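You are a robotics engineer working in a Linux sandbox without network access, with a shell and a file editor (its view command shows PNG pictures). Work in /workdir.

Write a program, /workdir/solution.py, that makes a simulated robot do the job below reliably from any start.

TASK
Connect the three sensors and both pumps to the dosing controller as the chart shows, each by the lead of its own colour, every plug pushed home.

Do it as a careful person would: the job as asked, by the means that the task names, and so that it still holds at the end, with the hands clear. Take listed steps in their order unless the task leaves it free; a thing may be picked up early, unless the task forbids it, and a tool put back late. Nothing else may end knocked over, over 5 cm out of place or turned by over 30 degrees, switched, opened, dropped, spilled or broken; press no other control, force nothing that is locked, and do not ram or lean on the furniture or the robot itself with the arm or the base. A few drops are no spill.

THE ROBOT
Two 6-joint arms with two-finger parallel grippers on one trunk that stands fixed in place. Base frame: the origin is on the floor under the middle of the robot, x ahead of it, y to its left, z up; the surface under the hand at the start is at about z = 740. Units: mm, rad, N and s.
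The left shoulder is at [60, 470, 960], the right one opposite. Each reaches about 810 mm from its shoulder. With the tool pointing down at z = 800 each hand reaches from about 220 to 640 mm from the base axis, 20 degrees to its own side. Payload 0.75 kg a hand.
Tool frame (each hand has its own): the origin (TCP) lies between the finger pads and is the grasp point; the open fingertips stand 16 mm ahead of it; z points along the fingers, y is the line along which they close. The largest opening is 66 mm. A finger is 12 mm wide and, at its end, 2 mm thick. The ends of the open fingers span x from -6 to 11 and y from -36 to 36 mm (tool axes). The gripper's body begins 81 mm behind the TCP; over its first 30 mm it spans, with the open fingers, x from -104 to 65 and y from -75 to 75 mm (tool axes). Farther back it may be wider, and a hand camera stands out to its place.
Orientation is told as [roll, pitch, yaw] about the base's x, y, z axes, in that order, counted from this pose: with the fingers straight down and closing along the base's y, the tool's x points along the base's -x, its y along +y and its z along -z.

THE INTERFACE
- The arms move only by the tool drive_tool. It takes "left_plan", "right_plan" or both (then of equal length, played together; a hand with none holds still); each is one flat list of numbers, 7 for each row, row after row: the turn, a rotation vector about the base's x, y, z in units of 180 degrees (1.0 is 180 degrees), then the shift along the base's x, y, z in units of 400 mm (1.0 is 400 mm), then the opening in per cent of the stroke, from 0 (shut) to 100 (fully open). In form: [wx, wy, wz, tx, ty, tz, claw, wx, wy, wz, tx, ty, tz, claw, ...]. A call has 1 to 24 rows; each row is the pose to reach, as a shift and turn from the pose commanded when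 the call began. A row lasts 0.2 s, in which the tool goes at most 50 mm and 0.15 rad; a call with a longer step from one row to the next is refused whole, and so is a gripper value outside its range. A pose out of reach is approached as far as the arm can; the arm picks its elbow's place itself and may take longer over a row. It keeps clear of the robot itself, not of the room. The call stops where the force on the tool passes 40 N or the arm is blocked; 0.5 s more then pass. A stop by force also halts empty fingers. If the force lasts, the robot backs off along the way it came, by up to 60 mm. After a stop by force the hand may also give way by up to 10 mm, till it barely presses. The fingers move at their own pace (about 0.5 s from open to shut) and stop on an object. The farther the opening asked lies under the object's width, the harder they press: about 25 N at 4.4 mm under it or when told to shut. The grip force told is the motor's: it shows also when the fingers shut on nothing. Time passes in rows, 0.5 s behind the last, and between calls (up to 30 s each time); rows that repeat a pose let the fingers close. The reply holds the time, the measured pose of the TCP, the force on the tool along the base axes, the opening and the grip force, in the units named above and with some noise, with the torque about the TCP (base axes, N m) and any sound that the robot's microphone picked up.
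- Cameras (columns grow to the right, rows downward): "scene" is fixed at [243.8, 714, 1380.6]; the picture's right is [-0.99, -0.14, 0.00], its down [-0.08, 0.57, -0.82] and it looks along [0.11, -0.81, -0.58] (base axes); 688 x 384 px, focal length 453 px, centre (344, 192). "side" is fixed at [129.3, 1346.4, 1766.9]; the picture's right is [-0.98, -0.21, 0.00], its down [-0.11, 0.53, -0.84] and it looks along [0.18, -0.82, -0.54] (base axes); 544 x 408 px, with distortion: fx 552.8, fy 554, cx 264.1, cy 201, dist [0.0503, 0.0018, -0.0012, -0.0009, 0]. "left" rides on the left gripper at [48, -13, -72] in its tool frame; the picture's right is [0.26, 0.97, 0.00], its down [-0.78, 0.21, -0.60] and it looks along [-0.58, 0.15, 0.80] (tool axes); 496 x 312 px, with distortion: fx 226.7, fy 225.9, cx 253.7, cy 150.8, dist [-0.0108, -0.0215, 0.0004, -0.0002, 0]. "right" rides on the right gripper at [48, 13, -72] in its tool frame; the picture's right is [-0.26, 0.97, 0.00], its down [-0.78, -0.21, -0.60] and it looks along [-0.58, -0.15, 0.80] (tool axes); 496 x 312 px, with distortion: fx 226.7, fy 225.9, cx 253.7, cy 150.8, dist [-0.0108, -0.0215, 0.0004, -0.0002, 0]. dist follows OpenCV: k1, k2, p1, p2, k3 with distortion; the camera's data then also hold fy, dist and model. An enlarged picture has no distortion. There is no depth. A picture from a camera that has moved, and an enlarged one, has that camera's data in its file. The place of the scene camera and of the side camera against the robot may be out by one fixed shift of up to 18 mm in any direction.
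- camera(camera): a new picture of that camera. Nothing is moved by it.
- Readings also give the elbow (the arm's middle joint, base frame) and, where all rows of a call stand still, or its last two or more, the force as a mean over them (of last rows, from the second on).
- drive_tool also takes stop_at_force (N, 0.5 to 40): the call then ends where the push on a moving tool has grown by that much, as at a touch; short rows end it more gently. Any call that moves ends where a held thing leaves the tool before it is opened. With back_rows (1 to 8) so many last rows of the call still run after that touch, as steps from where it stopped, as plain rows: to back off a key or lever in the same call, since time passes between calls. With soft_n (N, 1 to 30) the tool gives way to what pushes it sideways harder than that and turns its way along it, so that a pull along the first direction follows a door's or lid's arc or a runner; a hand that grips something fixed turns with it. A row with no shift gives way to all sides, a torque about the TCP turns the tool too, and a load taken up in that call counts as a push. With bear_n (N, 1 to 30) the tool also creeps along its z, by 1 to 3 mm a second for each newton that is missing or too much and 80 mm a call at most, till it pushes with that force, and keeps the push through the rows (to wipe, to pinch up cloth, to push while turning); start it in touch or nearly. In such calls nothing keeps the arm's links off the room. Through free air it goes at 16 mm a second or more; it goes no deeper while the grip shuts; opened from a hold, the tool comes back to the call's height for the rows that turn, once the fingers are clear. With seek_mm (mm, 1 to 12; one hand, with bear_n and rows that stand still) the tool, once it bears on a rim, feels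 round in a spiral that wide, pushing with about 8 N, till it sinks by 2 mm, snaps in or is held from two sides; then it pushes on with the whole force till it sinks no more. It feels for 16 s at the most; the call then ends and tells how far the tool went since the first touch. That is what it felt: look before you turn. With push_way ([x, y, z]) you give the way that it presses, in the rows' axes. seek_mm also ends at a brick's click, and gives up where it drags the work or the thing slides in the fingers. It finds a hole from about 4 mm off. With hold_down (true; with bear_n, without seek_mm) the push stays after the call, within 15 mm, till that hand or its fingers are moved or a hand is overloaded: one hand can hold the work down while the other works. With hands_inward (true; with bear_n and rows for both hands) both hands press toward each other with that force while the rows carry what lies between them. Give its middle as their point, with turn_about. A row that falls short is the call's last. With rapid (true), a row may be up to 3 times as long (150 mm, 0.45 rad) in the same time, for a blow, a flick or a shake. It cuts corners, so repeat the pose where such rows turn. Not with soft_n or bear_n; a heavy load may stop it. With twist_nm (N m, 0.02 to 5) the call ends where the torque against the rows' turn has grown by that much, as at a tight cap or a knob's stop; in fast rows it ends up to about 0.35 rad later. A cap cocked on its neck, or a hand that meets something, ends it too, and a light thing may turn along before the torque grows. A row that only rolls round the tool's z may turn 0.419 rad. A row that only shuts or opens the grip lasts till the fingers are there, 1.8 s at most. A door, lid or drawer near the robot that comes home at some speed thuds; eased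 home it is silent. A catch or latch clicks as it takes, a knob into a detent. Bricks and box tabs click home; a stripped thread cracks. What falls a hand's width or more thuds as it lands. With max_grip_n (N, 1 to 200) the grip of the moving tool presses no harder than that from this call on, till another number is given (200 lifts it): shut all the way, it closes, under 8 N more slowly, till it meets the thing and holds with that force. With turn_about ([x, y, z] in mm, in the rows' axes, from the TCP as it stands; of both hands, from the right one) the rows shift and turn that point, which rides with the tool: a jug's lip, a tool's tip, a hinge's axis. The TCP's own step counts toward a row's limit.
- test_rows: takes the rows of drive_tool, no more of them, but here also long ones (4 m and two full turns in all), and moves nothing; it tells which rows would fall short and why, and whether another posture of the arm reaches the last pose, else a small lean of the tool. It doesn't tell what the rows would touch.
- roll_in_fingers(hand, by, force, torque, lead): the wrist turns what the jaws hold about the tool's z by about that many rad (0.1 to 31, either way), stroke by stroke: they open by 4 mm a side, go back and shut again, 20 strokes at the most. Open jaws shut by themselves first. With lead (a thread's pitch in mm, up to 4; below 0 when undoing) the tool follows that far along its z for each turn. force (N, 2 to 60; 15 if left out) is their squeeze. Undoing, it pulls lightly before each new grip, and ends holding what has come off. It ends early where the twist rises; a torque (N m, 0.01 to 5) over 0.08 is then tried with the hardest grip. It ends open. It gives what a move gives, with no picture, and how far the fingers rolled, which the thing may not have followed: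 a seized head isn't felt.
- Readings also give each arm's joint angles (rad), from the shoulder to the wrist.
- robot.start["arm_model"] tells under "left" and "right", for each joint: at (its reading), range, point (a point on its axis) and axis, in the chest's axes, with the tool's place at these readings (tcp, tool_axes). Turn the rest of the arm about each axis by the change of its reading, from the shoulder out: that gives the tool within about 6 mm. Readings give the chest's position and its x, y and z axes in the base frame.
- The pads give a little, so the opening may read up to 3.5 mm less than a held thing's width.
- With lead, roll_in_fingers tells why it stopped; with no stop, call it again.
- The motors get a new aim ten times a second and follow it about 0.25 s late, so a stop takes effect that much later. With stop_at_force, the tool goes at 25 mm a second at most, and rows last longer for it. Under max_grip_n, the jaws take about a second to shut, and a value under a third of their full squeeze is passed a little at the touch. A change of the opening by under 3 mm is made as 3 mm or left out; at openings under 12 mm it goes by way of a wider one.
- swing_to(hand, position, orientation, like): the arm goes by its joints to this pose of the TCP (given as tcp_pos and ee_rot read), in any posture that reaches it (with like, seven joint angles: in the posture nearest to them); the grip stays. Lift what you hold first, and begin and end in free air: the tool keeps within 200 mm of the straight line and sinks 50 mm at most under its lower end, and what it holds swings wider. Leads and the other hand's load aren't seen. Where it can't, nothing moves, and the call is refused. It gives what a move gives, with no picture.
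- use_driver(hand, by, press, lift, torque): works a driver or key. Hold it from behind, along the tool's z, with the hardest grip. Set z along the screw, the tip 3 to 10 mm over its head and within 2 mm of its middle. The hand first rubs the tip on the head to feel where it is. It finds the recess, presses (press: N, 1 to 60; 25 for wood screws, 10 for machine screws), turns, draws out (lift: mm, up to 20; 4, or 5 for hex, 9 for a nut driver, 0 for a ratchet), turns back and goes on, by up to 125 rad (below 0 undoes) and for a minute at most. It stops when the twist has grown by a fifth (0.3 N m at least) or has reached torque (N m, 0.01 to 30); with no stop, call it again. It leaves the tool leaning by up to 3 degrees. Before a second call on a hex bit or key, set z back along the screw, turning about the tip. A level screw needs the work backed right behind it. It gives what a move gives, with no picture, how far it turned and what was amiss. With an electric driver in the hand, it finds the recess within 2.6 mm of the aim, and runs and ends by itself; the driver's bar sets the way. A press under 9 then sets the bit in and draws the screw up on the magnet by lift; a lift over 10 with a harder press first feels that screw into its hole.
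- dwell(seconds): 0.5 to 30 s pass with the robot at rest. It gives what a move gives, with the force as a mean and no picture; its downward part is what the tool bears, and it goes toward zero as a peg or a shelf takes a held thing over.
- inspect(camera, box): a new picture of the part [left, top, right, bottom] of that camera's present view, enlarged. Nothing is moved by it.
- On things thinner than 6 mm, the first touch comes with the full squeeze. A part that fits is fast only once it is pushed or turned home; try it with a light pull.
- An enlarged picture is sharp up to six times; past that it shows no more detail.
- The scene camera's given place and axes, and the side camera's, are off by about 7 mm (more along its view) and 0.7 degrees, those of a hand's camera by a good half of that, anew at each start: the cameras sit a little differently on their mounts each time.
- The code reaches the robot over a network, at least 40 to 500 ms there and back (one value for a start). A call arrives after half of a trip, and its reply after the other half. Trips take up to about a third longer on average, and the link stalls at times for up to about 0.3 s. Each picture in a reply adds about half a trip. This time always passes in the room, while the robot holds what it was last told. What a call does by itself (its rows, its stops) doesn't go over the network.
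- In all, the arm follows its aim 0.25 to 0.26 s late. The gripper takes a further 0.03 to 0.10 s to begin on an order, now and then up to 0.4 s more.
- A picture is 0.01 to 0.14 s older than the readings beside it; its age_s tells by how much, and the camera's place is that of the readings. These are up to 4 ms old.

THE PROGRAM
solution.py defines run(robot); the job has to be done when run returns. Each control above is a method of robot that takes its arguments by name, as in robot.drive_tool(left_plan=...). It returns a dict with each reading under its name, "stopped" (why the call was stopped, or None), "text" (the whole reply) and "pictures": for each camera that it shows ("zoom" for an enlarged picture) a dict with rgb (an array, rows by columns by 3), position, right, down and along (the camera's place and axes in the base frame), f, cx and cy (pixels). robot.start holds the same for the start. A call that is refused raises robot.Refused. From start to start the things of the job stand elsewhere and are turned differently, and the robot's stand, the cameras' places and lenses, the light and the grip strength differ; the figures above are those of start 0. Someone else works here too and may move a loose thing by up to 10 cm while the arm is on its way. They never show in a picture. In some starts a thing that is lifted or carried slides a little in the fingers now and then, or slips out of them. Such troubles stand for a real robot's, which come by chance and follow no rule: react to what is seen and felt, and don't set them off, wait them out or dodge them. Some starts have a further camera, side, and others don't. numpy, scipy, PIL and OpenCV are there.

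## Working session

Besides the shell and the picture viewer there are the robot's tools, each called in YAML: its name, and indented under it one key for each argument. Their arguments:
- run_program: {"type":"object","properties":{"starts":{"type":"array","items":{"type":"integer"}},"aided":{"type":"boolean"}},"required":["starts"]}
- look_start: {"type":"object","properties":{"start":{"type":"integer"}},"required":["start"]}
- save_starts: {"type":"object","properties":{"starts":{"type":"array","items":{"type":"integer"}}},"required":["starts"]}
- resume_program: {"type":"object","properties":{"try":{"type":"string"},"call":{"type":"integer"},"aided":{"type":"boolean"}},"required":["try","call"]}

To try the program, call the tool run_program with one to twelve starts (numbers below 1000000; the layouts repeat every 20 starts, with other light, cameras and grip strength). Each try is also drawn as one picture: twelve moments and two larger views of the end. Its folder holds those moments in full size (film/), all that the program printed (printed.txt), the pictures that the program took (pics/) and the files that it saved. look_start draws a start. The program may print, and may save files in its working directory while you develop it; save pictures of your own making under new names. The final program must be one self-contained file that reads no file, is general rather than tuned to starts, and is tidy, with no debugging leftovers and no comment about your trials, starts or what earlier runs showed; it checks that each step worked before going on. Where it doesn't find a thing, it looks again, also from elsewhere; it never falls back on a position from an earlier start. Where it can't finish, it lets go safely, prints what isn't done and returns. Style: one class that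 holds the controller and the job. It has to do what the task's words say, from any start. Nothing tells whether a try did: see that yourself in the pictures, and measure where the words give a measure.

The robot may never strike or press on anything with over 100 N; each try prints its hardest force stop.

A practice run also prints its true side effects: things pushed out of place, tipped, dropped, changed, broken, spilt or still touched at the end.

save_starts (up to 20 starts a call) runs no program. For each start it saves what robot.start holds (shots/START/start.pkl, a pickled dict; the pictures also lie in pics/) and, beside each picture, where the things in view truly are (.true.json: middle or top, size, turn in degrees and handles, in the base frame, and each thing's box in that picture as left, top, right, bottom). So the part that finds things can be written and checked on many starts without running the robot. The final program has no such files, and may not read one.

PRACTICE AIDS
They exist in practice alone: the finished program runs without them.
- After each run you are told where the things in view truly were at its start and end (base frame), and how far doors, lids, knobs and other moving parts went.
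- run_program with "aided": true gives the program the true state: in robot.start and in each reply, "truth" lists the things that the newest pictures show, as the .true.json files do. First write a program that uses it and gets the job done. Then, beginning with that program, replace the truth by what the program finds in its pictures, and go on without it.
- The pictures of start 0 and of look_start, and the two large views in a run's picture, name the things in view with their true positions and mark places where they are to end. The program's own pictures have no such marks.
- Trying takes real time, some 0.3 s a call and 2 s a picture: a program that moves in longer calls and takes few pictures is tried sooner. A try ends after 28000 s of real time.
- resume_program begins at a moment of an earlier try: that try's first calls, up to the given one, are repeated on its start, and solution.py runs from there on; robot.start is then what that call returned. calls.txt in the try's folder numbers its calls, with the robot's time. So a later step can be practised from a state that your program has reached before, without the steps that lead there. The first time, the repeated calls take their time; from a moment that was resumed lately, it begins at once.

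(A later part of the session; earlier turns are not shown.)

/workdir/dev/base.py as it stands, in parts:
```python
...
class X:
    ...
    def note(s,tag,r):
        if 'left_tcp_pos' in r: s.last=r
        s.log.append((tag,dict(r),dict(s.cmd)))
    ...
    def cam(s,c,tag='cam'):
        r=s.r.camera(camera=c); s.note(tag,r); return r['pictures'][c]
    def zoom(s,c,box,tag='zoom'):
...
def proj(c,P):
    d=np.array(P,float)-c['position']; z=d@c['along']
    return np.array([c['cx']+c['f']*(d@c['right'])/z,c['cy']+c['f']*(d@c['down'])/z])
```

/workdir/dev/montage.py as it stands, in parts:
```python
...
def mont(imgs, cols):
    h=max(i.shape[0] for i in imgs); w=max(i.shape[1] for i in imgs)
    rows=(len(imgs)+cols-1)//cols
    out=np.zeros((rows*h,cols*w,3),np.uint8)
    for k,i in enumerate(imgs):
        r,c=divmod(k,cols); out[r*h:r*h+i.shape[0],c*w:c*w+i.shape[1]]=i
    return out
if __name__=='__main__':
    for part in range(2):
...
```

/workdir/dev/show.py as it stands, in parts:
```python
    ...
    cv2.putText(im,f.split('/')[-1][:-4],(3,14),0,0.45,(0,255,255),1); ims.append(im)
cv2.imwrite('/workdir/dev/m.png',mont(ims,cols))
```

```bash
cd /workdir; cat > dev/vis0.py <<'EOF'
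import numpy as np, cv2
from scipy.ndimage import map_coordinates
HUE={'red':3,'yellow':46,'green':139,'blue':222,'purple':269}
def white_of(rgb):
    px=rgb.reshape(-1,3)[::7].astype(float); v=px.max(1); sat=(v-px.min(1))/(v+1)
    return np.median(px[(v>np.percentile(v,55))&(sat<0.3)],0)
def chroma(rgb,white):
    n=rgb.astype(np.float32)/white.astype(np.float32)
    a=n[...,0]-(n[...,1]+n[...,2])/2; b=0.866*(n[...,1]-n[...,2])
    return n,a,b
def score(ch,col):
    n,a,b=ch; h=np.radians(HUE[col])
    al=a*np.cos(h)+b*np.sin(h); ac=-a*np.sin(h)+b*np.cos(h)
    return al,ac
def mask(ch,col,sat=0.25):
    al,ac=score(ch,col)
    return (np.abs(ac)<0.36*al)&(al>sat*ch[0].max(2))&(al>0.06)
def ellipse_pts(e,t):
    (cx,cy),(w,h),an=e; a=np.radians(an)
    x=w/2*np.cos(t);y=h/2*np.sin(t)
    return np.c_[cx+x*np.cos(a)-y*np.sin(a),cy+x*np.sin(a)+y*np.cos(a)]
def rings(ch):
    out=[]
    for col in HUE:
        m=mask(ch,col).astype(np.uint8); al,_=score(ch,col)
        cs,hi=cv2.findContours(m,cv2.RETR_CCOMP,cv2.CHAIN_APPROX_NONE)
        for i,c in enumerate(cs):
            par=hi[0,i,3]
            if par<0 or len(c)<10: continue
            o=cs[par]
            ratio=cv2.contourArea(c)/max(cv2.contourArea(o),1)
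            if not 0.15<ratio<0.8: continue
            e=cv2.fitEllipse(o)
            if abs(np.pi*e[1][0]*e[1][1]/4/cv2.contourArea(o)-1)>0.06 or min(e[1])<7: continue
            ce=np.array(e[0])
            if ch[0][int(round(ce[1])),int(round(ce[0]))].mean()>0.6: continue
            t=np.linspace(0,2*np.pi,48,endpoint=False); P=ellipse_pts(e,t)
            r=np.linspace(0.35,1.3,60)
            S=ce+(P-ce)[:,None,:]*r[None,:,None]
            prof=map_coordinates(al,[S[...,1],S[...,0]],order=1)
            inn=[];out_=[]
            for k in range(48):
                p=prof[k]; j=np.argmax(p*((r>0.65)&(r<1))); hm=p[j]/2
                a=j
                while a>0 and p[a]>hm: a-=1
                b=j
                while b<59 and p[b]>hm: b+=1
                if p[a]>hm or p[b]>hm: continue
                ra=r[a]+(r[1]-r[0])*(hm-p[a])/(p[a+1]-p[a]); rb=r[b]-(r[1]-r[0])*(hm-p[b])/(p[b-1]-p[b])
                inn.append(ce+(P[k]-ce)*ra); out_.append(ce+(P[k]-ce)*rb)
            if len(inn)>40: out.append((col,ce,np.array(inn),np.array(out_),e))
    return out
def ray(c,uv):
    uv=np.asarray(uv,float)
    d=c['along']+c['right']*((uv[...,0:1]-c['cx'])/c['f'])+c['down']*((uv[...,1:2]-c['cy'])/c['f'])
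    return d/np.linalg.norm(d,axis=-1,keepdims=True)
EOF
python3 - <<'EOF'
import sys; sys.path.insert(0,'dev')
from base import *; from vis0 import *; from montage import mont
np.set_printoptions(suppress=True,precision=1,linewidth=200)
L=pickle.load(open('runs/005_start6/log.pkl','rb'))
st=L[0][1]; W={c:white_of(st['pictures'][c]['rgb']) for c in ('left','right')}
ims=[]
for tag,r,cmd in L[1:]:
    if 'zoom' not in r['pictures']: continue
    h=tag.split(':')[1]; p=r['pictures']['zoom']
    im=p['rgb'][:,:,::-1].copy()
    if tag.startswith('full0'): print(p['f'],p['cx'],p['cy'],r['text'])
    for col,ce,inn,out,e in rings(chroma(p['rgb'],W[h])):
        cv2.circle(im,tuple(int(round(v)) for v in ce),2,(0,255,255),-1)
    cv2.putText(im,tag,(3,14),0,0.45,(0,255,255),1)
    if h=='left': ims.append(im)
cv2.imwrite('dev/m.png',mont([ims[i] for i in (0,1,2,4,5,6,7,8,10,12,16,18,20,21,22,23)],4))
EOF
```

```text
192.4 258.6 148.7 0.85 times; it has an f, cx and cy of its own
192.4 258.6 148.7 0.85 times; it has an f, cx and cy of its own
```

View /workdir/dev/m.png

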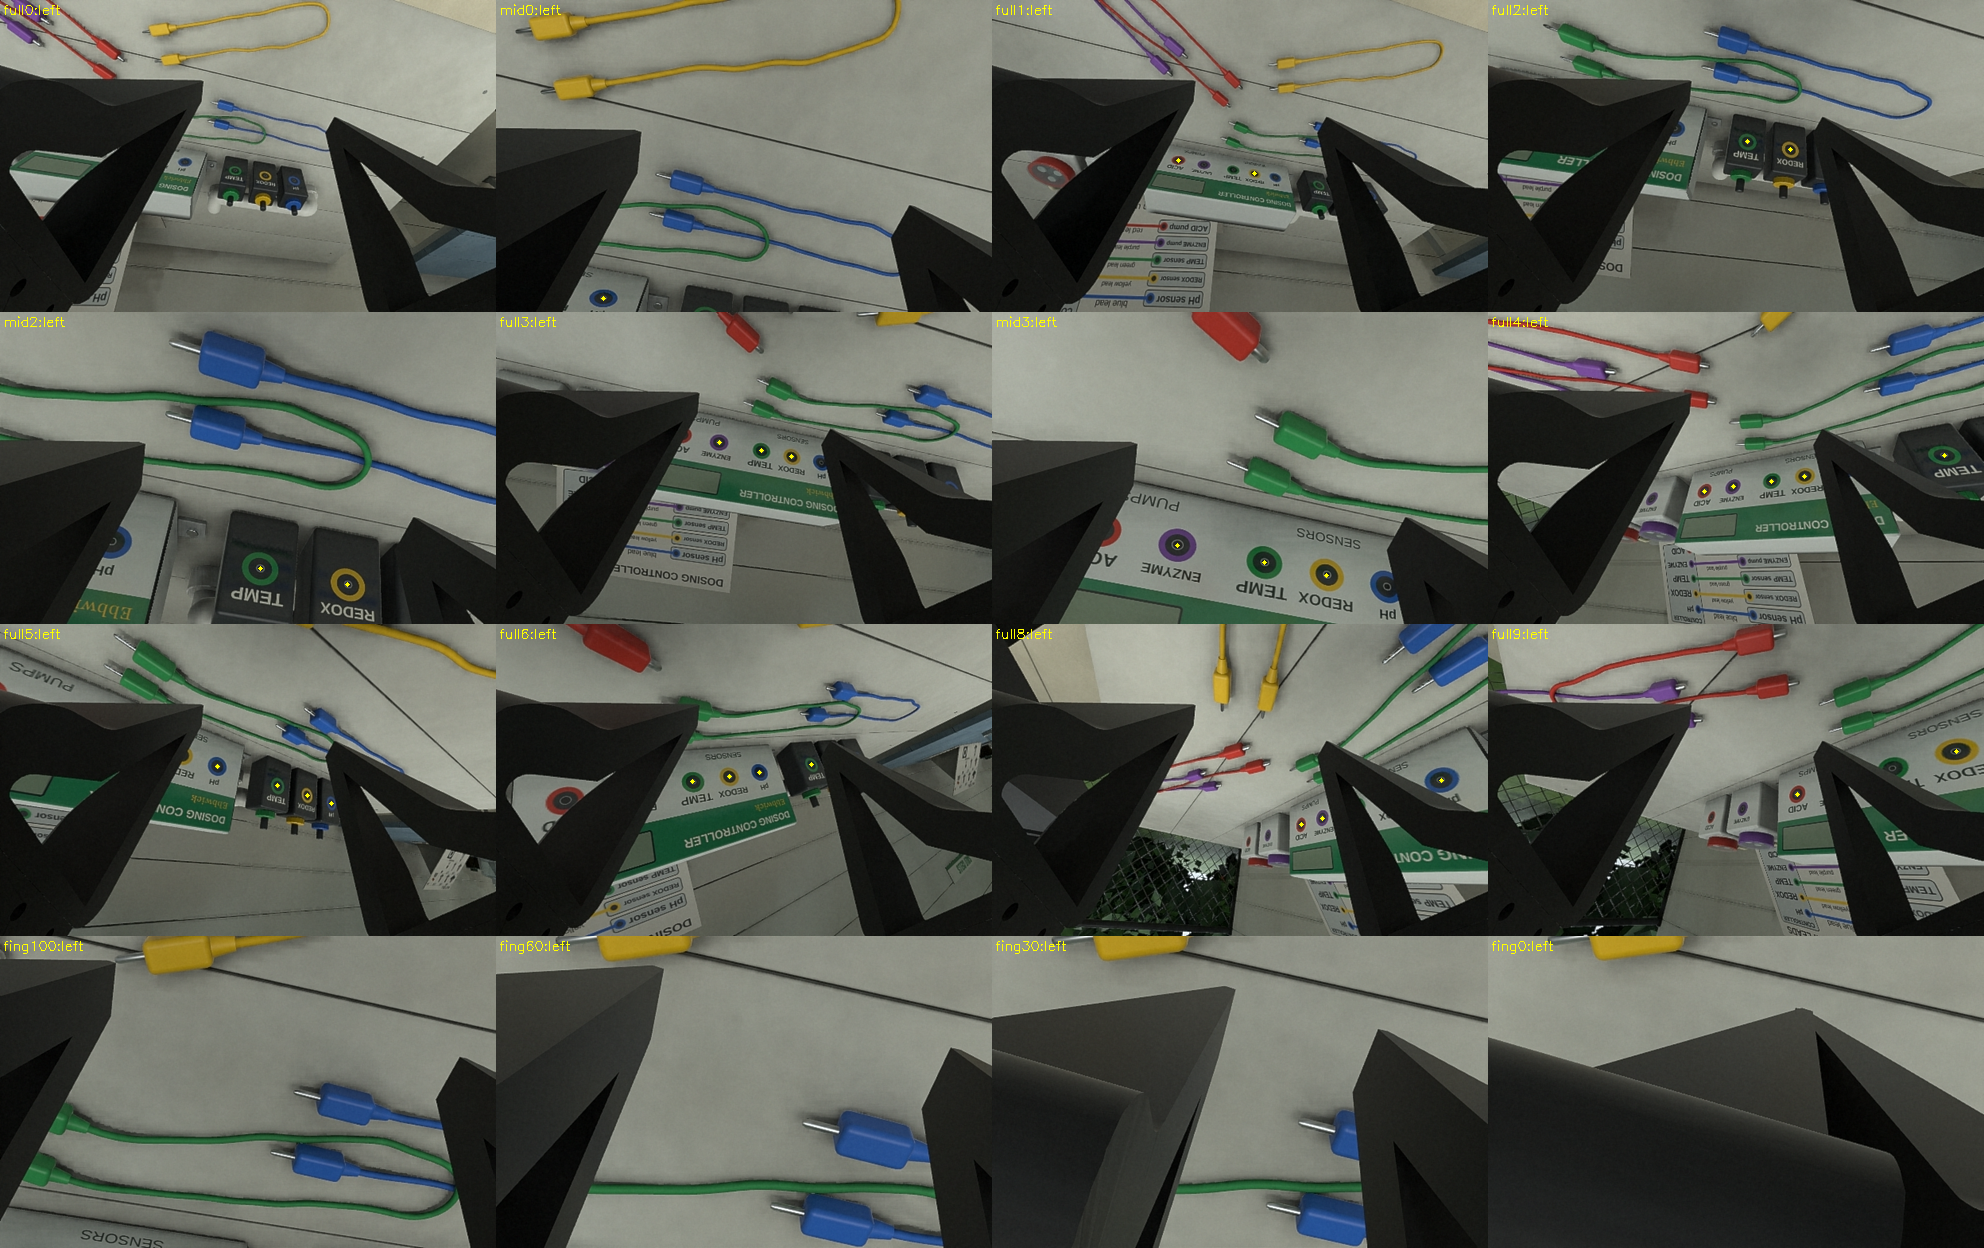

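```bash
cd /workdir; cat > dev/ba.py <<'EOF'
import sys; sys.path.insert(0,'dev')
from base import *; from vis0 import *
from scipy.optimize import least_squares
from scipy.sparse import lil_matrix
np.set_printoptions(suppress=True,precision=1,linewidth=200)
COL=['blue','yellow','green','blue','yellow','green','purple','red','purple','red']
Y0=np.array([330,266,203,104,65,27,-35,-75,-165,-240.])
def load(s):
    L=pickle.load(open(f'runs/005_start{s}/log.pkl','rb'))
    st=L[0][1]; W={c:white_of(st['pictures'][c]['rgb']) for c in ('left','right')}
    V=[]; last=None
    for tag,r,cmd in L[1:]:
        if 'left_tcp_pos' in r: last=r
        if 'zoom' not in r['pictures'] or tag.startswith('fing'): continue
        h=tag.split(':')[1]; p=r['pictures']['zoom']
        V.append(dict(tag=tag,h=h,p=p,key=(h,tag.split(':')[0][-1]),rings=rings(chroma(p['rgb'],W[h])),read=last,W=W[h],cmd=cmd))
    return st,V
if __name__=='__main__':
  for s in map(int,sys.argv[1:]):
    st,V=load(s)
    # initial: intersect with z=783
    obs=[]
    for v in V:
        for col,ce,inn,out,e in v['rings']:
            d=ray(v['p'],ce); o=v['p']['position']
            dist=22*v['p']['f']/max(e[1])/(d@v['p']['along'])
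            X=o+d*dist
            if abs(X[2]-783)<35 and X[0]<680: obs.append([v,col,inn,out,X])
    best=None
    for x0 in range(480,620,10):
      for y0 in range(-150,150,10):
        for a in np.radians(range(-20,21,4)):
            S=np.c_[x0-np.sin(a)*Y0,y0+np.cos(a)*Y0,np.full(10,783)]
            D=np.array([o[4] for o in obs])[:,None]-S[None]
            D=np.linalg.norm(D,axis=2)+1000*(np.array([o[1] for o in obs])[:,None]!=np.array(COL)[None])
            c=np.minimum(D.min(1),40).sum()
            if best is None or c<best[0]: best=(c,S,a,D)
    c,S,a,D=best
    obs=[o+[j] for o,j,d in zip(obs,D.argmin(1),D.min(1)) if d<60]
    keys=sorted({o[0]['key'] for o in obs})
    def res(x):
        Sx=x[:30].reshape(10,3); n=Rot.from_rotvec([0,x[30],x[31]]).apply([1,0,0]); ri,ro=x[32:34]; r=[]
        C=x[34:].reshape(-1,6)
        for v,col,inn,out,X,j in obs:
            k=keys.index(v['key']); Rm=Rot.from_rotvec(C[k,3:]).as_matrix(); o=v['p']['position']+C[k,:3]
            rr=[]
            for P,rad in ((inn,ri),(out,ro)):
                d=ray(v['p'],P[::3][:13])@Rm.T; t=((Sx[j]-o)@n)/(d@n)
                rr.append((np.linalg.norm(o+d*t[:,None]-Sx[j],axis=1)-rad)*v['p']['f']/t/0.5)
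            r+=rr
        r.append((C/[8,8,8,.05,.05,.05]).ravel()); r.append((Sx-S).ravel()/100)
        return np.concatenate(r)
    x0=np.r_[S.ravel(),0,a,7,11,np.zeros(6*len(keys))]
    sol=least_squares(res,x0,loss='soft_l1',x_scale='jac',max_nfev=40); x=sol.x
    Sx=x[:30].reshape(10,3); Rn=Rot.from_rotvec([0,x[30],x[31]]).as_matrix()
    e=Sx[3]-Sx[7]; e/=np.linalg.norm(e); n=Rn[:,0]; n=n-e*(e@n); n/=np.linalg.norm(n)
    B=np.c_[n,e,np.cross(n,e)]
    print('start',s,'rms',np.sqrt(np.mean(sol.fun**2)).round(2),'radii',x[32:34].round(2).tolist(),'origin',Sx[5],'tilt,yaw',np.degrees(x[30:32]),'n',np.bincount([o[5] for o in obs],minlength=10))
    print(((Sx-Sx[5])@B).T)
    pickle.dump((Sx,B,dict(zip(keys,x[34:].reshape(-1,6)))),open(f'dev/ba{s}.pkl','wb'))
    if len(sys.argv)==2:
        for k,c in zip(keys,x[34:].reshape(-1,6)): print(k,sum(o[0]['key']==k for o in obs),c[:3],np.degrees(c[3:]))
EOF
time python3 dev/ba.py 0; python3 dev/ba.py 1 6 11 13
```

```text
start 0 rms 0.89 radii [7.75, 12.54] origin [533.8  14.4 786.6] tilt,yaw [0.6 1.2] n [ 5  3  7  8  9 12  8  7  6  6]
[[   9.6    7.8    5.8    0.8    0.5    0.     0.2    0.8   -4.7   -4.5]
 [ 311.6  249.5  187.5   88.8   44.6    0.   -59.8 -110.4 -218.  -314.4]
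 [  -5.    -3.9   -2.8   -0.4   -0.2    0.    -0.1   -0.4    1.6    1.4]]
('left', '1') 2 [-3.5  2.   3.8] [ 0.2 -0.9  2.2]
('left', '2') 6 [-0.7 -0.3 -0.1] [-1.1  0.   0.7]
('left', '3') 6 [-3.8 -0.1  0.5] [-1.1 -0.7  1.3]
('left', '4') 4 [-4.6  0.5 -2.2] [ 0.2 -1.   2.1]
('left', '5') 4 [-3.4 -1.9  0.5] [-1.6 -1.   0.4]
('left', '6') 6 [-4.8  1.6  2.4] [-1.4 -1.8  0.6]
('left', '7') 6 [-7.  -1.4 -3.8] [-0.5 -0.2  0.7]
('left', '9') 3 [-3.5  2.1 -0.3] [ 0.5 -0.3  2.4]
('right', '0') 1 [-2.9  0.  -1.3] [ 0.2  0.7 -0.1]
('right', '2') 4 [13.2 -0.6 -0.5] [ 0.9  0.8 -3.2]
('right', '3') 6 [13.8 -7.2  0.2] [ 1.1  1.6 -1.8]
('right', '4') 5 [ 2.3  5.1 -4.6] [ 0.2  0.2 -3.1]
('right', '5') 3 [10.9 -6.9  1.1] [ 0.8  0.6 -2.2]
('right', '6') 5 [14.5 -4.3  4.6] [ 0.8  2.3 -2.3]
('right', '7') 4 [18.4 -1.9  0.1] [ 0.6  1.3 -3.2]
('right', '8') 2 [-7.9  4.9 -1. ] [ 0.8  0.9 -3.5]
('right', '9') 4 [-3.2 10.   0.5] [-0.4  1.1 -4.1]
start 1 rms 0.84 radii [7.62, 12.74] origin [586.2 118.  779.5] tilt,yaw [1.2 3.1] n [0 0 4 6 9 5 5 9 2 0]
[[ -58.5  -52.5    1.3    0.8    0.8    0.    -0.2    0.8   -3.5   -5. ]
 [ 301.6  237.9  188.5   90.7   45.6    0.   -60.5 -111.2 -223.7 -265.8]
 [   8.2    7.1   -1.    -0.5   -0.2    0.    -0.    -0.5    0.1   -1.9]]
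start 6 rms 0.89 radii [7.84, 12.67] origin [531.5  68.8 780.9] tilt,yaw [0.2 2.3] n [ 1  3  7  4  9  8 12 11  3  5]
[[  -4.     0.4   -0.5    1.1    0.4    0.     0.5    1.1    1.3    8.8]
 [ 309.2  252.7  189.6   91.5   45.6    0.   -60.3 -110.8 -217.  -316.5]
 [   0.8   -0.6   -0.2   -0.5   -0.3    0.    -0.3   -0.5    3.6    3.1]]
start 11 rms 0.97 radii [7.95, 12.5] origin [476.6 -95.5 785.4] tilt,yaw [ 1.  -0.2] n [ 7  4  9 12  9  9  6  8  4  0]
[[   2.     1.2   -0.5    0.1    0.2    0.    -0.2    0.1   -0.4   37.2]
 [ 313.1  250.5  187.3   89.5   44.9    0.   -59.8 -110.4 -220.2 -262.1]
 [  -3.1   -1.9   -0.4   -0.4   -0.3    0.    -0.1   -0.4   -0.5   -3. ]]
start 13 rms 0.88 radii [7.59, 12.11] origin [475.  -85.5 790.2] tilt,yaw [0.8 1.4] n [ 7  6  8 12  9 11  7  9  4  1]
[[   1.9    1.1   -0.2   -0.2    0.2    0.    -0.3   -0.2   -1.1    0.4]
 [ 302.8  242.9  182.6   87.8   44.1    0.   -58.5 -108.  -215.4 -313.1]
 [  -2.    -1.1   -0.1    0.    -0.1    0.     0.1    0.     0.4   -0.2]]
real	1m1.251s
user	0m46.745s
sys	0m0.881s
```

```bash
cd /workdir; python3 - <<'EOF'
import sys; sys.path.insert(0,'dev')
from base import *; from vis0 import *; from montage import mont
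L=pickle.load(open('runs/005_start6/log.pkl','rb'))
P={t:r['pictures']['zoom'] for t,r,c in L[1:] if 'zoom' in r['pictures']}
a=P['mid2:left']['rgb'][0:100,150:330]; b=P['mid0:left']['rgb'][0:110,0:180]
c=cv2.imread('runs/004_start0/pics/028_zoom.png')[:,120:400,::-1]
d=P['fing60:left']['rgb'][150:260,290:470]
o=[cv2.resize(i,None,fx=4,fy=4,interpolation=cv2.INTER_CUBIC) for i in (a,b,d)]
e=[cv2.resize(v['rgb'],None,fx=1.4,fy=1.4) for k,v in P.items() if k=='mid3:right']
m=mont(o+e,2)
c=cv2.resize(c,None,fx=2.5,fy=2.5,interpolation=cv2.INTER_CUBIC)
out=np.zeros((m.shape[0],m.shape[1]+c.shape[1],3),np.uint8); out[:,:m.shape[1]]=m; out[:c.shape[0],m.shape[1]:]=c
cv2.imwrite('dev/m.png',out[:,:,::-1])
EOF
```

```text
(no output)
```

View /workdir/dev/m.png

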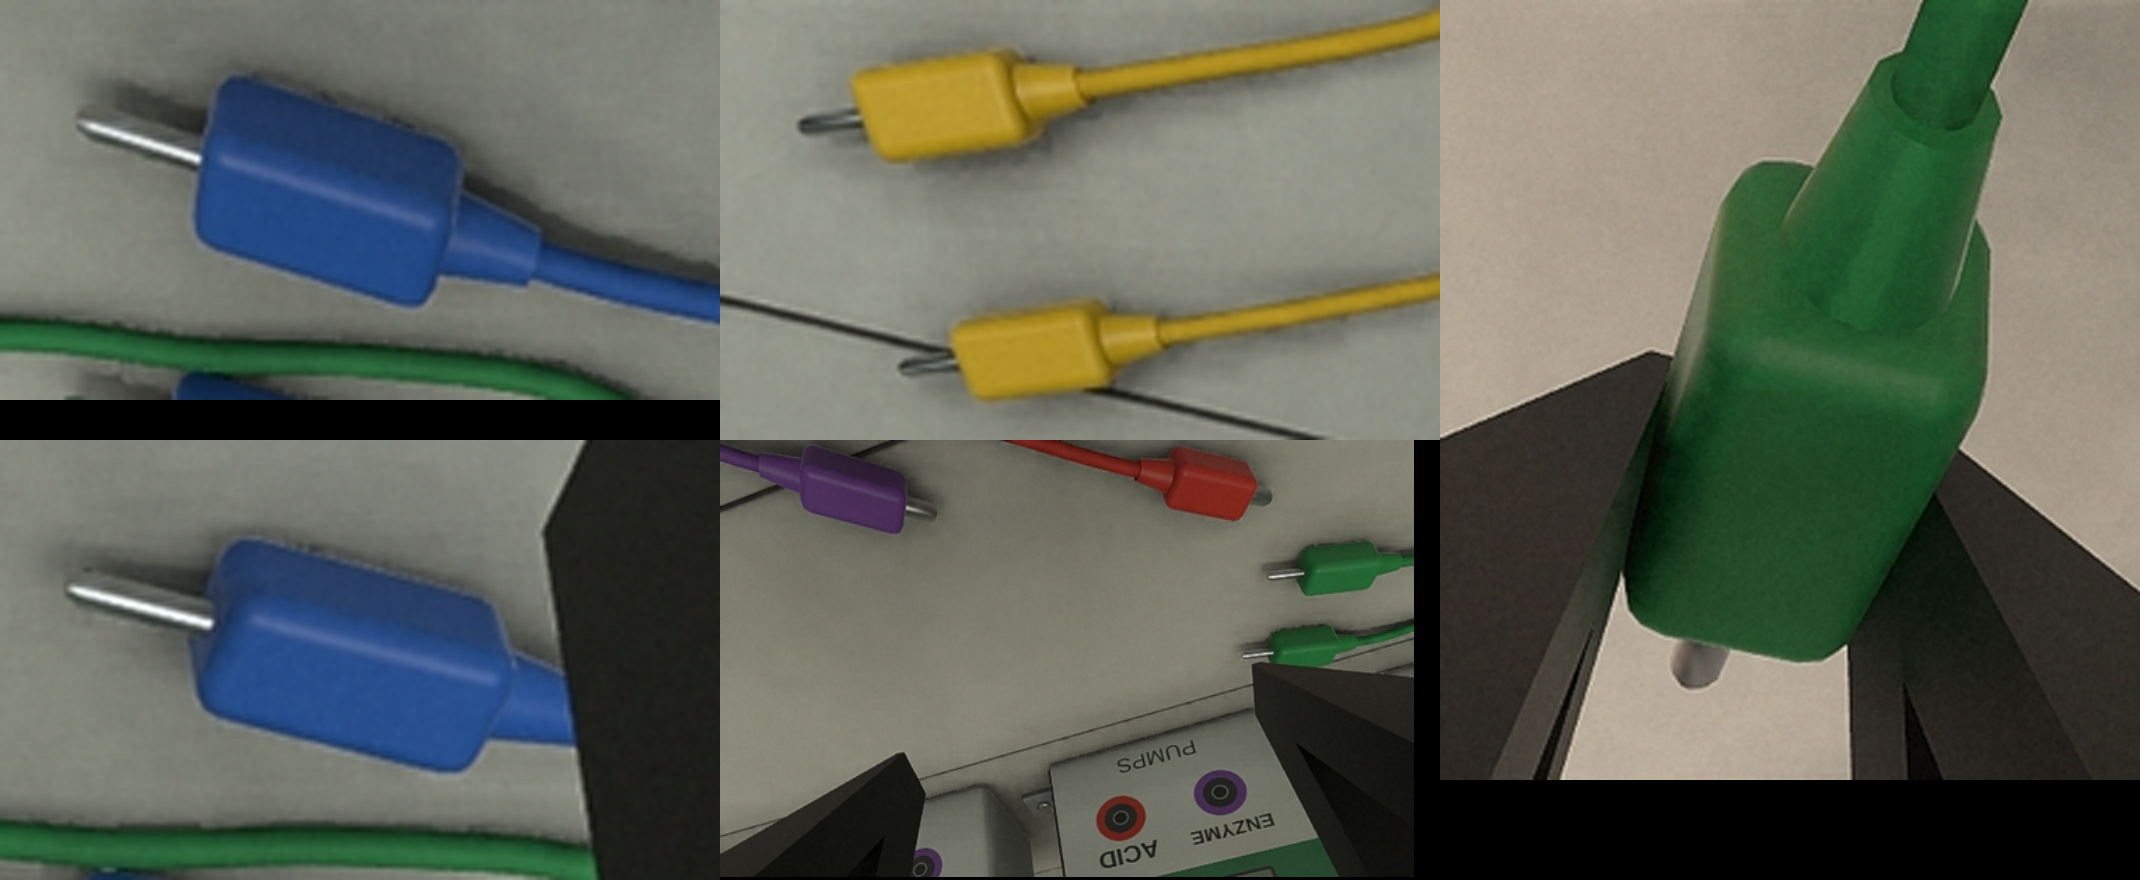

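```bash
cd /workdir; cat > dev/vis1.py <<'EOF'
import numpy as np, cv2
from scipy.ndimage import map_coordinates
from scipy.spatial.transform import Rotation as Rot
from vis0 import *
def project(c,P):
    d=np.asarray(P,float)-c['position']; z=d@c['along']
    return np.stack([c['cx']+c['f']*(d@c['right'])/z,c['cy']+c['f']*(d@c['down'])/z],-1)
def plug_model(L=26.,W=14.,r=2.5,r0=4.8,r1=3.2,Lc=12.):
    u,v=np.meshgrid(np.linspace(0,np.pi/2,7),np.linspace(0,np.pi/2,7))
    o=np.c_[(np.cos(u)*np.cos(v)).ravel(),(np.sin(u)*np.cos(v)).ravel(),np.sin(v).ravel()]*r+[L/2-r,W/2-r,W/2-r]
    body=np.vstack([o*[a,b,c] for a in(1,-1) for b in(1,-1) for c in(1,-1)])
    t=np.linspace(0,2*np.pi,32,endpoint=False)
    cone=np.vstack([np.c_[np.full(32,x),rr*np.cos(t),rr*np.sin(t)] for x,rr in((-L/2,r0),(-L/2-Lc,r1))])
    cab=np.vstack([np.c_[np.full(32,x),rr*np.cos(t),rr*np.sin(t)] for x,rr in((-L/2-Lc,2.6),(-L/2-Lc-8,3))])
    return body,cone,cab
PLUG=plug_model()
def outline(c,p,R,model=PLUG,n=70):
    U=[project(c,m@R.T+p).astype(np.float32) for m in model]
    H=[cv2.convexHull(u,returnPoints=False,clockwise=False)[:,0] for u in U]
    per=np.linalg.norm(np.diff(U[0][np.r_[H[0],H[0][0]]],axis=0),axis=1).sum(); step=per/n
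    X=[];N=[]
    for k in (0,1):
        i=np.r_[H[k],H[k][0]]; u=U[k][i]; e=np.diff(u,axis=0); l=np.linalg.norm(e,axis=1)+1e-9; s=np.r_[0,np.cumsum(l)]
        a=np.arange(step/2,s[-1],step); j=np.searchsorted(s,a)-1; f=((a-s[j])/l[j])[:,None]
        x=model[k][i[j]]*(1-f)+model[k][i[j+1]]*f; q=u[j]+e[j]*f
        nn=np.c_[e[j,1],-e[j,0]]/l[j,None]
        keep=np.array([all(cv2.pointPolygonTest(U[o][H[o]],(float(w[0]),float(w[1])),True)<-0.5*step for o in range(3) if o!=k) for w in q],bool)
        X.append(x[keep]);N.append(nn[keep])
    return np.vstack(X),np.vstack(N)
def edges(ch,col,U,N,reach,soft):
    """offset along N from U at which the colour ends"""
    n=ch[0]; h,w=n.shape[:2]
    s=np.arange(-reach-soft-1,reach+soft+1.01,0.5)
    S=(U[:,None]+N[:,None]*s[None,:,None]).astype(np.float32)
    prof=cv2.remap(n,S[...,0],S[...,1],cv2.INTER_LINEAR,borderMode=cv2.BORDER_REPLICATE)
    a=prof[...,0]-(prof[...,1]+prof[...,2])/2; b=0.866*(prof[...,1]-prof[...,2])
    m=mask((prof,a,b),col,0.27)
    tr=m[:,:-1]&~m[:,1:]; k=int(2*soft)
    tr[:,:k]=False; tr[:,-k:]=False
    cost=np.where(tr,np.abs(s[:-1]+0.25),1e9); j=cost.argmin(1); i=np.arange(len(U))
    ok=(cost[i,j]<1e8); j=np.clip(j,k,len(s)-k-2)
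    win=prof[i[:,None],j[:,None]+np.arange(-k,k+2)[None]]
    ci,co=win[:,0],win[:,-1]
    d=ci-co; d=d-0.75*d.mean(1,keepdims=True)
    al=np.clip(((win-co[:,None])*d[:,None]).sum(2)/np.maximum(((ci-co)*d).sum(1),1e-6)[:,None],0,1)
    off=s[j-k]+0.5*(al.sum(1)-0.5)
    e=U+N*off[:,None]
    ok&=m[i,j-k]&~m[i,j+k+1]&(e[:,0]>2)&(e[:,1]>2)&(e[:,0]<w-3)&(e[:,1]<h-3)
    return off,ok
def jac(c,P,N,centre):
    d=P-c['position']; z=(d@c['along'])[:,None]
    g=N[:,:1]*c['right']+N[:,1:]*c['down']; g=c['f']/z*(g-(g*d).sum(1,keepdims=True)/z*c['along'])
    return np.c_[g,np.cross(P-centre,g)]
def fit_plug(c,ch,col,p,R,sig,model=PLUG,reaches=(5,3,2,1.2,0.8,0.8)):
    p0,R0=p.copy(),R.copy(); W=np.diag(1/np.array(sig)**2); B=np.kron(np.eye(2),R0); W=B@W@B.T
    for mm in reaches:
        sc=c['f']/((p-c['position'])@c['along'])
        X,N=outline(c,p,R,model); P=X@R.T+p; U=project(c,P)
        off,ok=edges(ch,col,U,N,np.ceil(max(2,mm*sc)),2.5)
        Jm=jac(c,P,N,p); x=np.zeros(6); e0=np.r_[p-p0,Rot.from_matrix(R@R0.T).as_rotvec()]
        tol=max(0.5,mm*sc/4)
        for it in range(4):
            r=off-Jm@x; w=ok/(1+(r/(tol*(2 if it==0 else 1)))**2)**2/(tol**2*4)
            A=Jm.T@(Jm*w[:,None])+W
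            x=np.linalg.solve(A,Jm.T@(w*off)-W@e0)
        p=p+x[:3]; R=Rot.from_rotvec(x[3:]).as_matrix()@R
    r=off-Jm@x; good=ok&(np.abs(r)<max(0.8,0.3*sc))
    return p,R,dict(good=good.mean(),X=X,N=N,E=U+N*off[:,None],ok=good,r=r/sc,A=A,sc=sc)
def yawR(a): return Rot.from_rotvec([0,0,a]).as_matrix()
def find_plugs(c,ch,col,z=747.):
    m=mask(ch,col,0.3).astype(np.uint8); dt=cv2.distanceTransform(m,cv2.DIST_L2,5)
    pk=(dt>=cv2.dilate(dt,np.ones((5,5))))&(dt>2); v,u=np.nonzero(pk)
    if not len(u): return []
    d=ray(c,np.c_[u,v]); t=(z-c['position'][2])/np.minimum(d[:,2],-0.05); P=c['position']+d*t[:,None]
    rad=(dt[v,u]-0.5)*t*(d@c['along'])/c['f']
    out=[]; seen=[]
    for i in np.argsort(-rad):
        if not 4.5<rad[i]<15 or d[i,2]>-0.25 or any(np.linalg.norm(P[i]-q)<14 for q in seen): continue
        seen.append(P[i]); best=None
        for a in np.arange(0,2*np.pi,np.pi/12):
            R=yawR(a); X,N=outline(c,P[i],R,n=30); U=project(c,X@R.T+P[i]); sc=c['f']/((P[i]-c['position'])@c['along'])
            for dx in (-6,-3,0,3,6):
                sh=project(c,P[i]+R[:,0]*dx)-project(c,P[i])
                sm=lambda Q: map_coordinates(m,(Q+sh).T[::-1],order=0).astype(float)
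                s=np.mean(sm(U-N*1.8*sc)*(1-sm(U+N*1.8*sc)))
                if best is None or s>best[0]: best=(s,P[i]+R[:,0]*dx,R)
        if best[0]>0.4:
            p,R,info=fit_plug(c,ch,col,best[1],best[2],[15,15,15,.05,.05,.3])
            if info['good']>0.5 and not any(np.linalg.norm(p-o[0])<12 for o in out): out.append((p,R,info))
    return out
def draw(im,c,p,R,colr=(0,255,255),k=1):
    X,N=outline(c,p,R)
    for u in project(c,X@R.T+p): cv2.circle(im,tuple(int(round(((v+.5)*k-.5)*16)) for v in u),8,colr,-1,cv2.LINE_AA,4)
EOF
python3 - <<'EOF'
import sys,time; sys.path.insert(0,'dev')
from ba import *; from vis1 import *; from montage import mont
st,V=load(6); ims=[]
T=[t for t in st['truth'] if 'plug' in t['name']]
t0=time.time()
for v in V:
    ch=chroma(v['p']['rgb'],v['W']); im=v['p']['rgb'][:,:,::-1].copy(); s=''
    for col in HUE:
        for p,R,info in find_plugs(v['p'],ch,col):
            draw(im,v['p'],p,R)
            e=min((p-t['centre'] for t in T if col in t['name']),key=np.linalg.norm)
            s+=f" {col[:2]} {e.round(0)} g{info['good']:.2f}"
    if v['h']=='right' and len(ims)<12: ims.append(im); print(v['tag'],s)
print(time.time()-t0)
cv2.imwrite('dev/m.png',mont(ims,4))
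EOF
```

```text
full0:right  re [ 264. -309.    5.] g0.60 re [ 267. -266.    2.] g0.69 re [  9. -31. -13.] g0.93 re [ 10. -28. -15.] g0.99 re [ 284. -320.   -3.] g0.62 re [ 529. -260.    1.] g0.67 re [459. -68.  -1.] g0.63 ye [  5. -40. -13.] g0.64 gr [  9. -25. -17.] g0.87 pu [299. -91.   0.] g0.59 pu [-19.  -3. -14.] g0.93 pu [282. -80.   5.] g0.61 pu [ 13. -24. -12.] g0.97 pu [285. -49.  -1.] g0.72
mid0:right  pu [-16.   2. -23.] g0.97 pu [ 18. -19. -23.] g0.96
full1:right  re [ 596. -349.    2.] g0.81 re [ 522. -115.   -1.] g0.66 re [ 21. -18.  -8.] g1.00 re [-17.  -3. -10.] g0.97 ye [1152. -226.   -2.] g0.55 ye [ 21. -14. -18.] g1.00 ye [ 22. -14. -21.] g1.00 gr [ 24. -16.  -8.] g0.95 gr [ 203. -162.    4.] g0.57 gr [ 169. -157.    3.] g0.77 bl [ 19. -19. -13.] g0.73 pu [ 317. -112.    3.] g0.64 pu [ 20. -18.  -2.] g0.80 pu [-10.   4.  -9.] g0.94
mid1:right  re [ 27. -16. -16.] g0.91 re [-14.  -1. -17.] g0.77 ye [ 22. -14. -20.] g0.86 ye [ 23. -13. -24.] g0.88 gr [ 25. -15.  -8.] g0.88 pu [ -6.   3. -20.] g0.89 pu [ 26. -20. -13.] g0.85
full2:right 
mid2:right 
full3:right  re [17.  3. -6.] g0.88 gr [18.  7. -1.] g0.74 gr [15.  5. -2.] g0.95 gr [ 326. -132.    1.] g0.55 gr [ 324. -112.    1.] g0.57 gr [319. -76.   1.] g0.57 pu [18. -1. -3.] g0.88
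mid3:right  re [17.  3. -6.] g0.86 gr [11.  3.  5.] g0.59 gr [15.  5. -2.] g0.84 pu [19. -1. -4.] g0.86
full4:right  re [  5.  -2. -14.] g0.89 ye [ -1.  -7. -16.] g0.71 ye [  1.  -3. -20.] g0.79 gr [398.  11.  -0.] g0.59 gr [  6.   4. -13.] g0.85 pu [  8.  -2. -14.] g0.55 pu [ 12.  -1. -15.] g0.88
mid4:right  re [  6.   1. -17.] g0.89 re [  7.   0. -16.] g0.51 gr [  4.   2. -10.] g0.79 pu [ 13.   0. -17.] g0.84
full5:right 
mid5:right 
22.878613233566284
```

```bash
cd /workdir; cat > dev/ba2.py <<'EOF'
import sys,time; sys.path.insert(0,'dev')
from ba import *; from vis1 import *
YS=np.array([312,250,188,90,45,0,-60,-110,-220,-315.])
def gather(s):
    st,V=load(s); T=[t for t in st['truth'] if 'plug' in t['name']]
    Sx,B,C=pickle.load(open(f'dev/ba{s}.pkl','rb')); S=Sx[5]+YS[:,None]*B[:,1]
    for v in V:
        ch=chroma(v['p']['rgb'],v['W']); v['plugs']=[]; v['ringobs']=[]
        for col in HUE:
            F=[(p,R,i) for p,R,i in find_plugs(v['p'],ch,col) if i['good']>0.75 and min(np.linalg.norm(p-t['centre']) for t in T if col in t['name'])<50]
            v['plugs']+=[(col,)+f for f in F]
        for col,ce,inn,out,e in v['rings']:
            d=ray(v['p'],ce); X=v['p']['position']+d*25*v['p']['f']/max(e[1])/(d@v['p']['along'])
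            D=np.linalg.norm(S-X,axis=1)+1000*(np.array(COL)!=col)
            if D.min()<55: v['ringobs'].append((D.argmin(),inn,out))
        v['p']={k:x for k,x in v['p'].items() if k!='rgb'}
    pickle.dump((st,V,S),open(f'dev/obs{s}.pkl','wb'))
def solve(s):
    st,V,S=pickle.load(open(f'dev/obs{s}.pkl','rb')); T=[t for t in st['truth'] if 'plug' in t['name']]
    TP=np.array([t['centre'] for t in T]); keys=sorted({v['key'] for v in V})
    po=[]; yaw=np.zeros(10); C0=np.zeros((len(keys),6))
    for ki,k in enumerate(keys):
        F=[(v,f) for v in V if v['key']==k for f in v['plugs']]
        if not F: continue
        D=np.array([[f[1]-TP[j]+(0 if f[0] in T[j]['name'] else 1000) for j in range(10)] for v,f in F])
        best=min((np.minimum(np.linalg.norm(D-sh,axis=2).min(1),20).sum()+0.3*np.linalg.norm(sh),tuple(sh)) for sh in D.reshape(-1,3) if np.linalg.norm(sh)<60)[1]
        for (v,f),d in zip(F,np.linalg.norm(D-best,axis=2)):
            if d.min()<22: po.append((v,ki,d.argmin(),f[3])); yaw[d.argmin()]=np.arctan2(f[2][1,0],f[2][0,0])
    a=np.array([13,7,7.])-2.5
    def res(x):
        rig=x[:4]; ys=YS+x[4:14]; ri,ro=x[14:16]; dim=x[16:24]; PP=x[24:64].reshape(10,4); C=x[64:].reshape(-1,6); r=[]
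        RC=Rot.from_rotvec(C[:,3:]).as_matrix(); Rr=yawR(rig[3]); n=Rr[:,0]; RP=[yawR(q) for q in PP[:,3]]
        for v in V:
            k=keys.index(v['key']); o=v['p']['position']+C[k,:3]
            for j,inn,out in v['ringobs']:
                Sj=rig[:3]+ys[j]*Rr[:,1]
                for P,rad,sg in ((inn,ri,-1),(out,ro,1)):
                    d=ray(v['p'],P[::3][:13])@RC[k].T; t=((Sj-o)@n)/(d@n)
                    r.append(((np.linalg.norm(o+d*t[:,None]-Sj,axis=1)-rad)*v['p']['f']/t-sg*dim[7])/0.4)
        for v,k,j,i in po:
            X=i['X'][i['ok']][::2]; N=i['N'][i['ok']][::2]; E=i['E'][i['ok']][::2]
            q=np.clip(X,-a,a); Xb=q/a*(a+[dim[0]/2,dim[1]/2,dim[1]/2]-dim[2])+(X-q)*(1+dim[2]/2.5)
            f=(-13-X[:,:1])/12; Xc=np.c_[X[:,:1]-dim[0]/2-f*dim[5],X[:,1:]*(1+((1-f)*dim[3]+f*dim[4])/np.maximum(1,np.linalg.norm(X[:,1:],axis=1,keepdims=True)))]
            X=np.where(X[:,:1]<-13.001,Xc,Xb)
            P=(X@RP[j].T+PP[j,:3]-v['p']['position']-C[k,:3])@RC[k]+v['p']['position']
            r.append((((E-project(v['p'],P))*N).sum(1)-dim[6])/0.4)
        cen=PP[:,:3]+np.array([RP[j][:,0]*(1 if T[j]['size'][2]>50 else -1) for j in range(10)])
        r+=[((cen-TP)/[.3,.3,.1]).ravel()*3,(C/[15,15,15,.08,.08,.08]).ravel(),x[4:14]/3,[x[9]*100],dim/3,(PP[:,3]-yaw)]
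        return np.concatenate(r)
    e=S[0]-S[9]
    x0=np.r_[S[5],np.arctan2(-e[0],e[1]),np.zeros(10),7.75,12.5,np.zeros(8),np.c_[TP,yaw].ravel(),C0.ravel()]
    sol=least_squares(res,x0,loss='soft_l1',x_scale='jac',max_nfev=15); x=sol.x
    np.set_printoptions(precision=2)
    print('start',s,'rms',np.sqrt(np.mean(sol.fun**2)).round(2),'rig',x[:3],np.degrees(x[3]).round(2),'radii',x[14:16],'\n dL,dW,dr,dr0,dr1,dLc,bias,ringbias',x[16:24],'\n ys',YS+x[4:14])
    Cov=np.linalg.inv(sol.jac.T@sol.jac); sd=np.sqrt(np.diag(Cov))[64:].reshape(-1,6)
    pickle.dump({k:(c,d,[v for v in V if v['key']==k][0],Cov[64+6*i:70+6*i,64+6*i:70+6*i]) for i,(k,c,d) in enumerate(zip(keys,x[64:].reshape(-1,6),sd))},open(f'dev/cam{s}.pkl','wb'))
if __name__=='__main__':
    for s in map(int,sys.argv[1:]):
        import os
        if not os.path.exists(f'dev/obs{s}.pkl'): gather(s)
        solve(s)
EOF
export OMP_NUM_THREADS=1 OPENBLAS_NUM_THREADS=1; time (python3 dev/ba2.py 0 1 13 > dev/o1 2>&1 & python3 dev/ba2.py 6 11 > dev/o2 2>&1; wait); cat dev/o1 dev/o2
```

```text
start 0 rms 5.86 rig [531.11  13.26 786.07] 1.54 radii [ 8.13 12.47] 
 dL,dW,dr,dr0,dr1,dLc,bias,ringbias [-1.41 -0.38  0.18  0.35  0.7  -7.69  0.13  0.28] 
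 ys [ 306.39  246.89  185.44   88.24   43.55    0.01  -60.82 -110.34 -219.43 -316.86]
start 1 rms 23.54 rig [585.88 118.18 779.5 ] 2.67 radii [ 7.83 12.58] 
 dL,dW,dr,dr0,dr1,dLc,bias,ringbias [-0.27 -0.04  0.03 -0.06 -0.04 -0.45  0.05 -0.  ] 
 ys [ 312.    250.    188.56   90.36   45.47    0.    -59.93 -109.99 -222.59 -318.27]
start 13 rms 13.21 rig [475.85 -85.83 788.58] 1.77 radii [ 7.85 12.3 ] 
 dL,dW,dr,dr0,dr1,dLc,bias,ringbias [ 0.96 -0.27  0.33  0.04  0.09 -5.19  0.01  0.15] 
 ys [ 310.22  248.89  186.93   88.19   43.8    -0.01  -60.   -109.74 -220.19 -316.51]
start 6 rms 13.38 rig [531.6   68.41 781.81] 1.62 radii [ 8.03 12.74] 
 dL,dW,dr,dr0,dr1,dLc,bias,ringbias [-1.57 -0.19  0.39 -0.01  0.02 -3.78 -0.    0.09] 
 ys [ 313.99  249.67  188.27   89.41   44.86   -0.01  -60.47 -111.95 -217.88 -315.86]
start 11 rms 10.55 rig [477.87 -94.85 785.54] -0.26 radii [ 8.15 12.29] 
 dL,dW,dr,dr0,dr1,dLc,bias,ringbias [ -2.07  -0.64   1.28  -0.46   2.7  -26.78   0.94   0.36] 
 ys [ 312.75  250.71  188.73   90.15   45.08    0.02  -59.52 -110.88 -222.71 -320.92]
real	3m9.311s
user	4m56.250s
sys	0m2.252s
```

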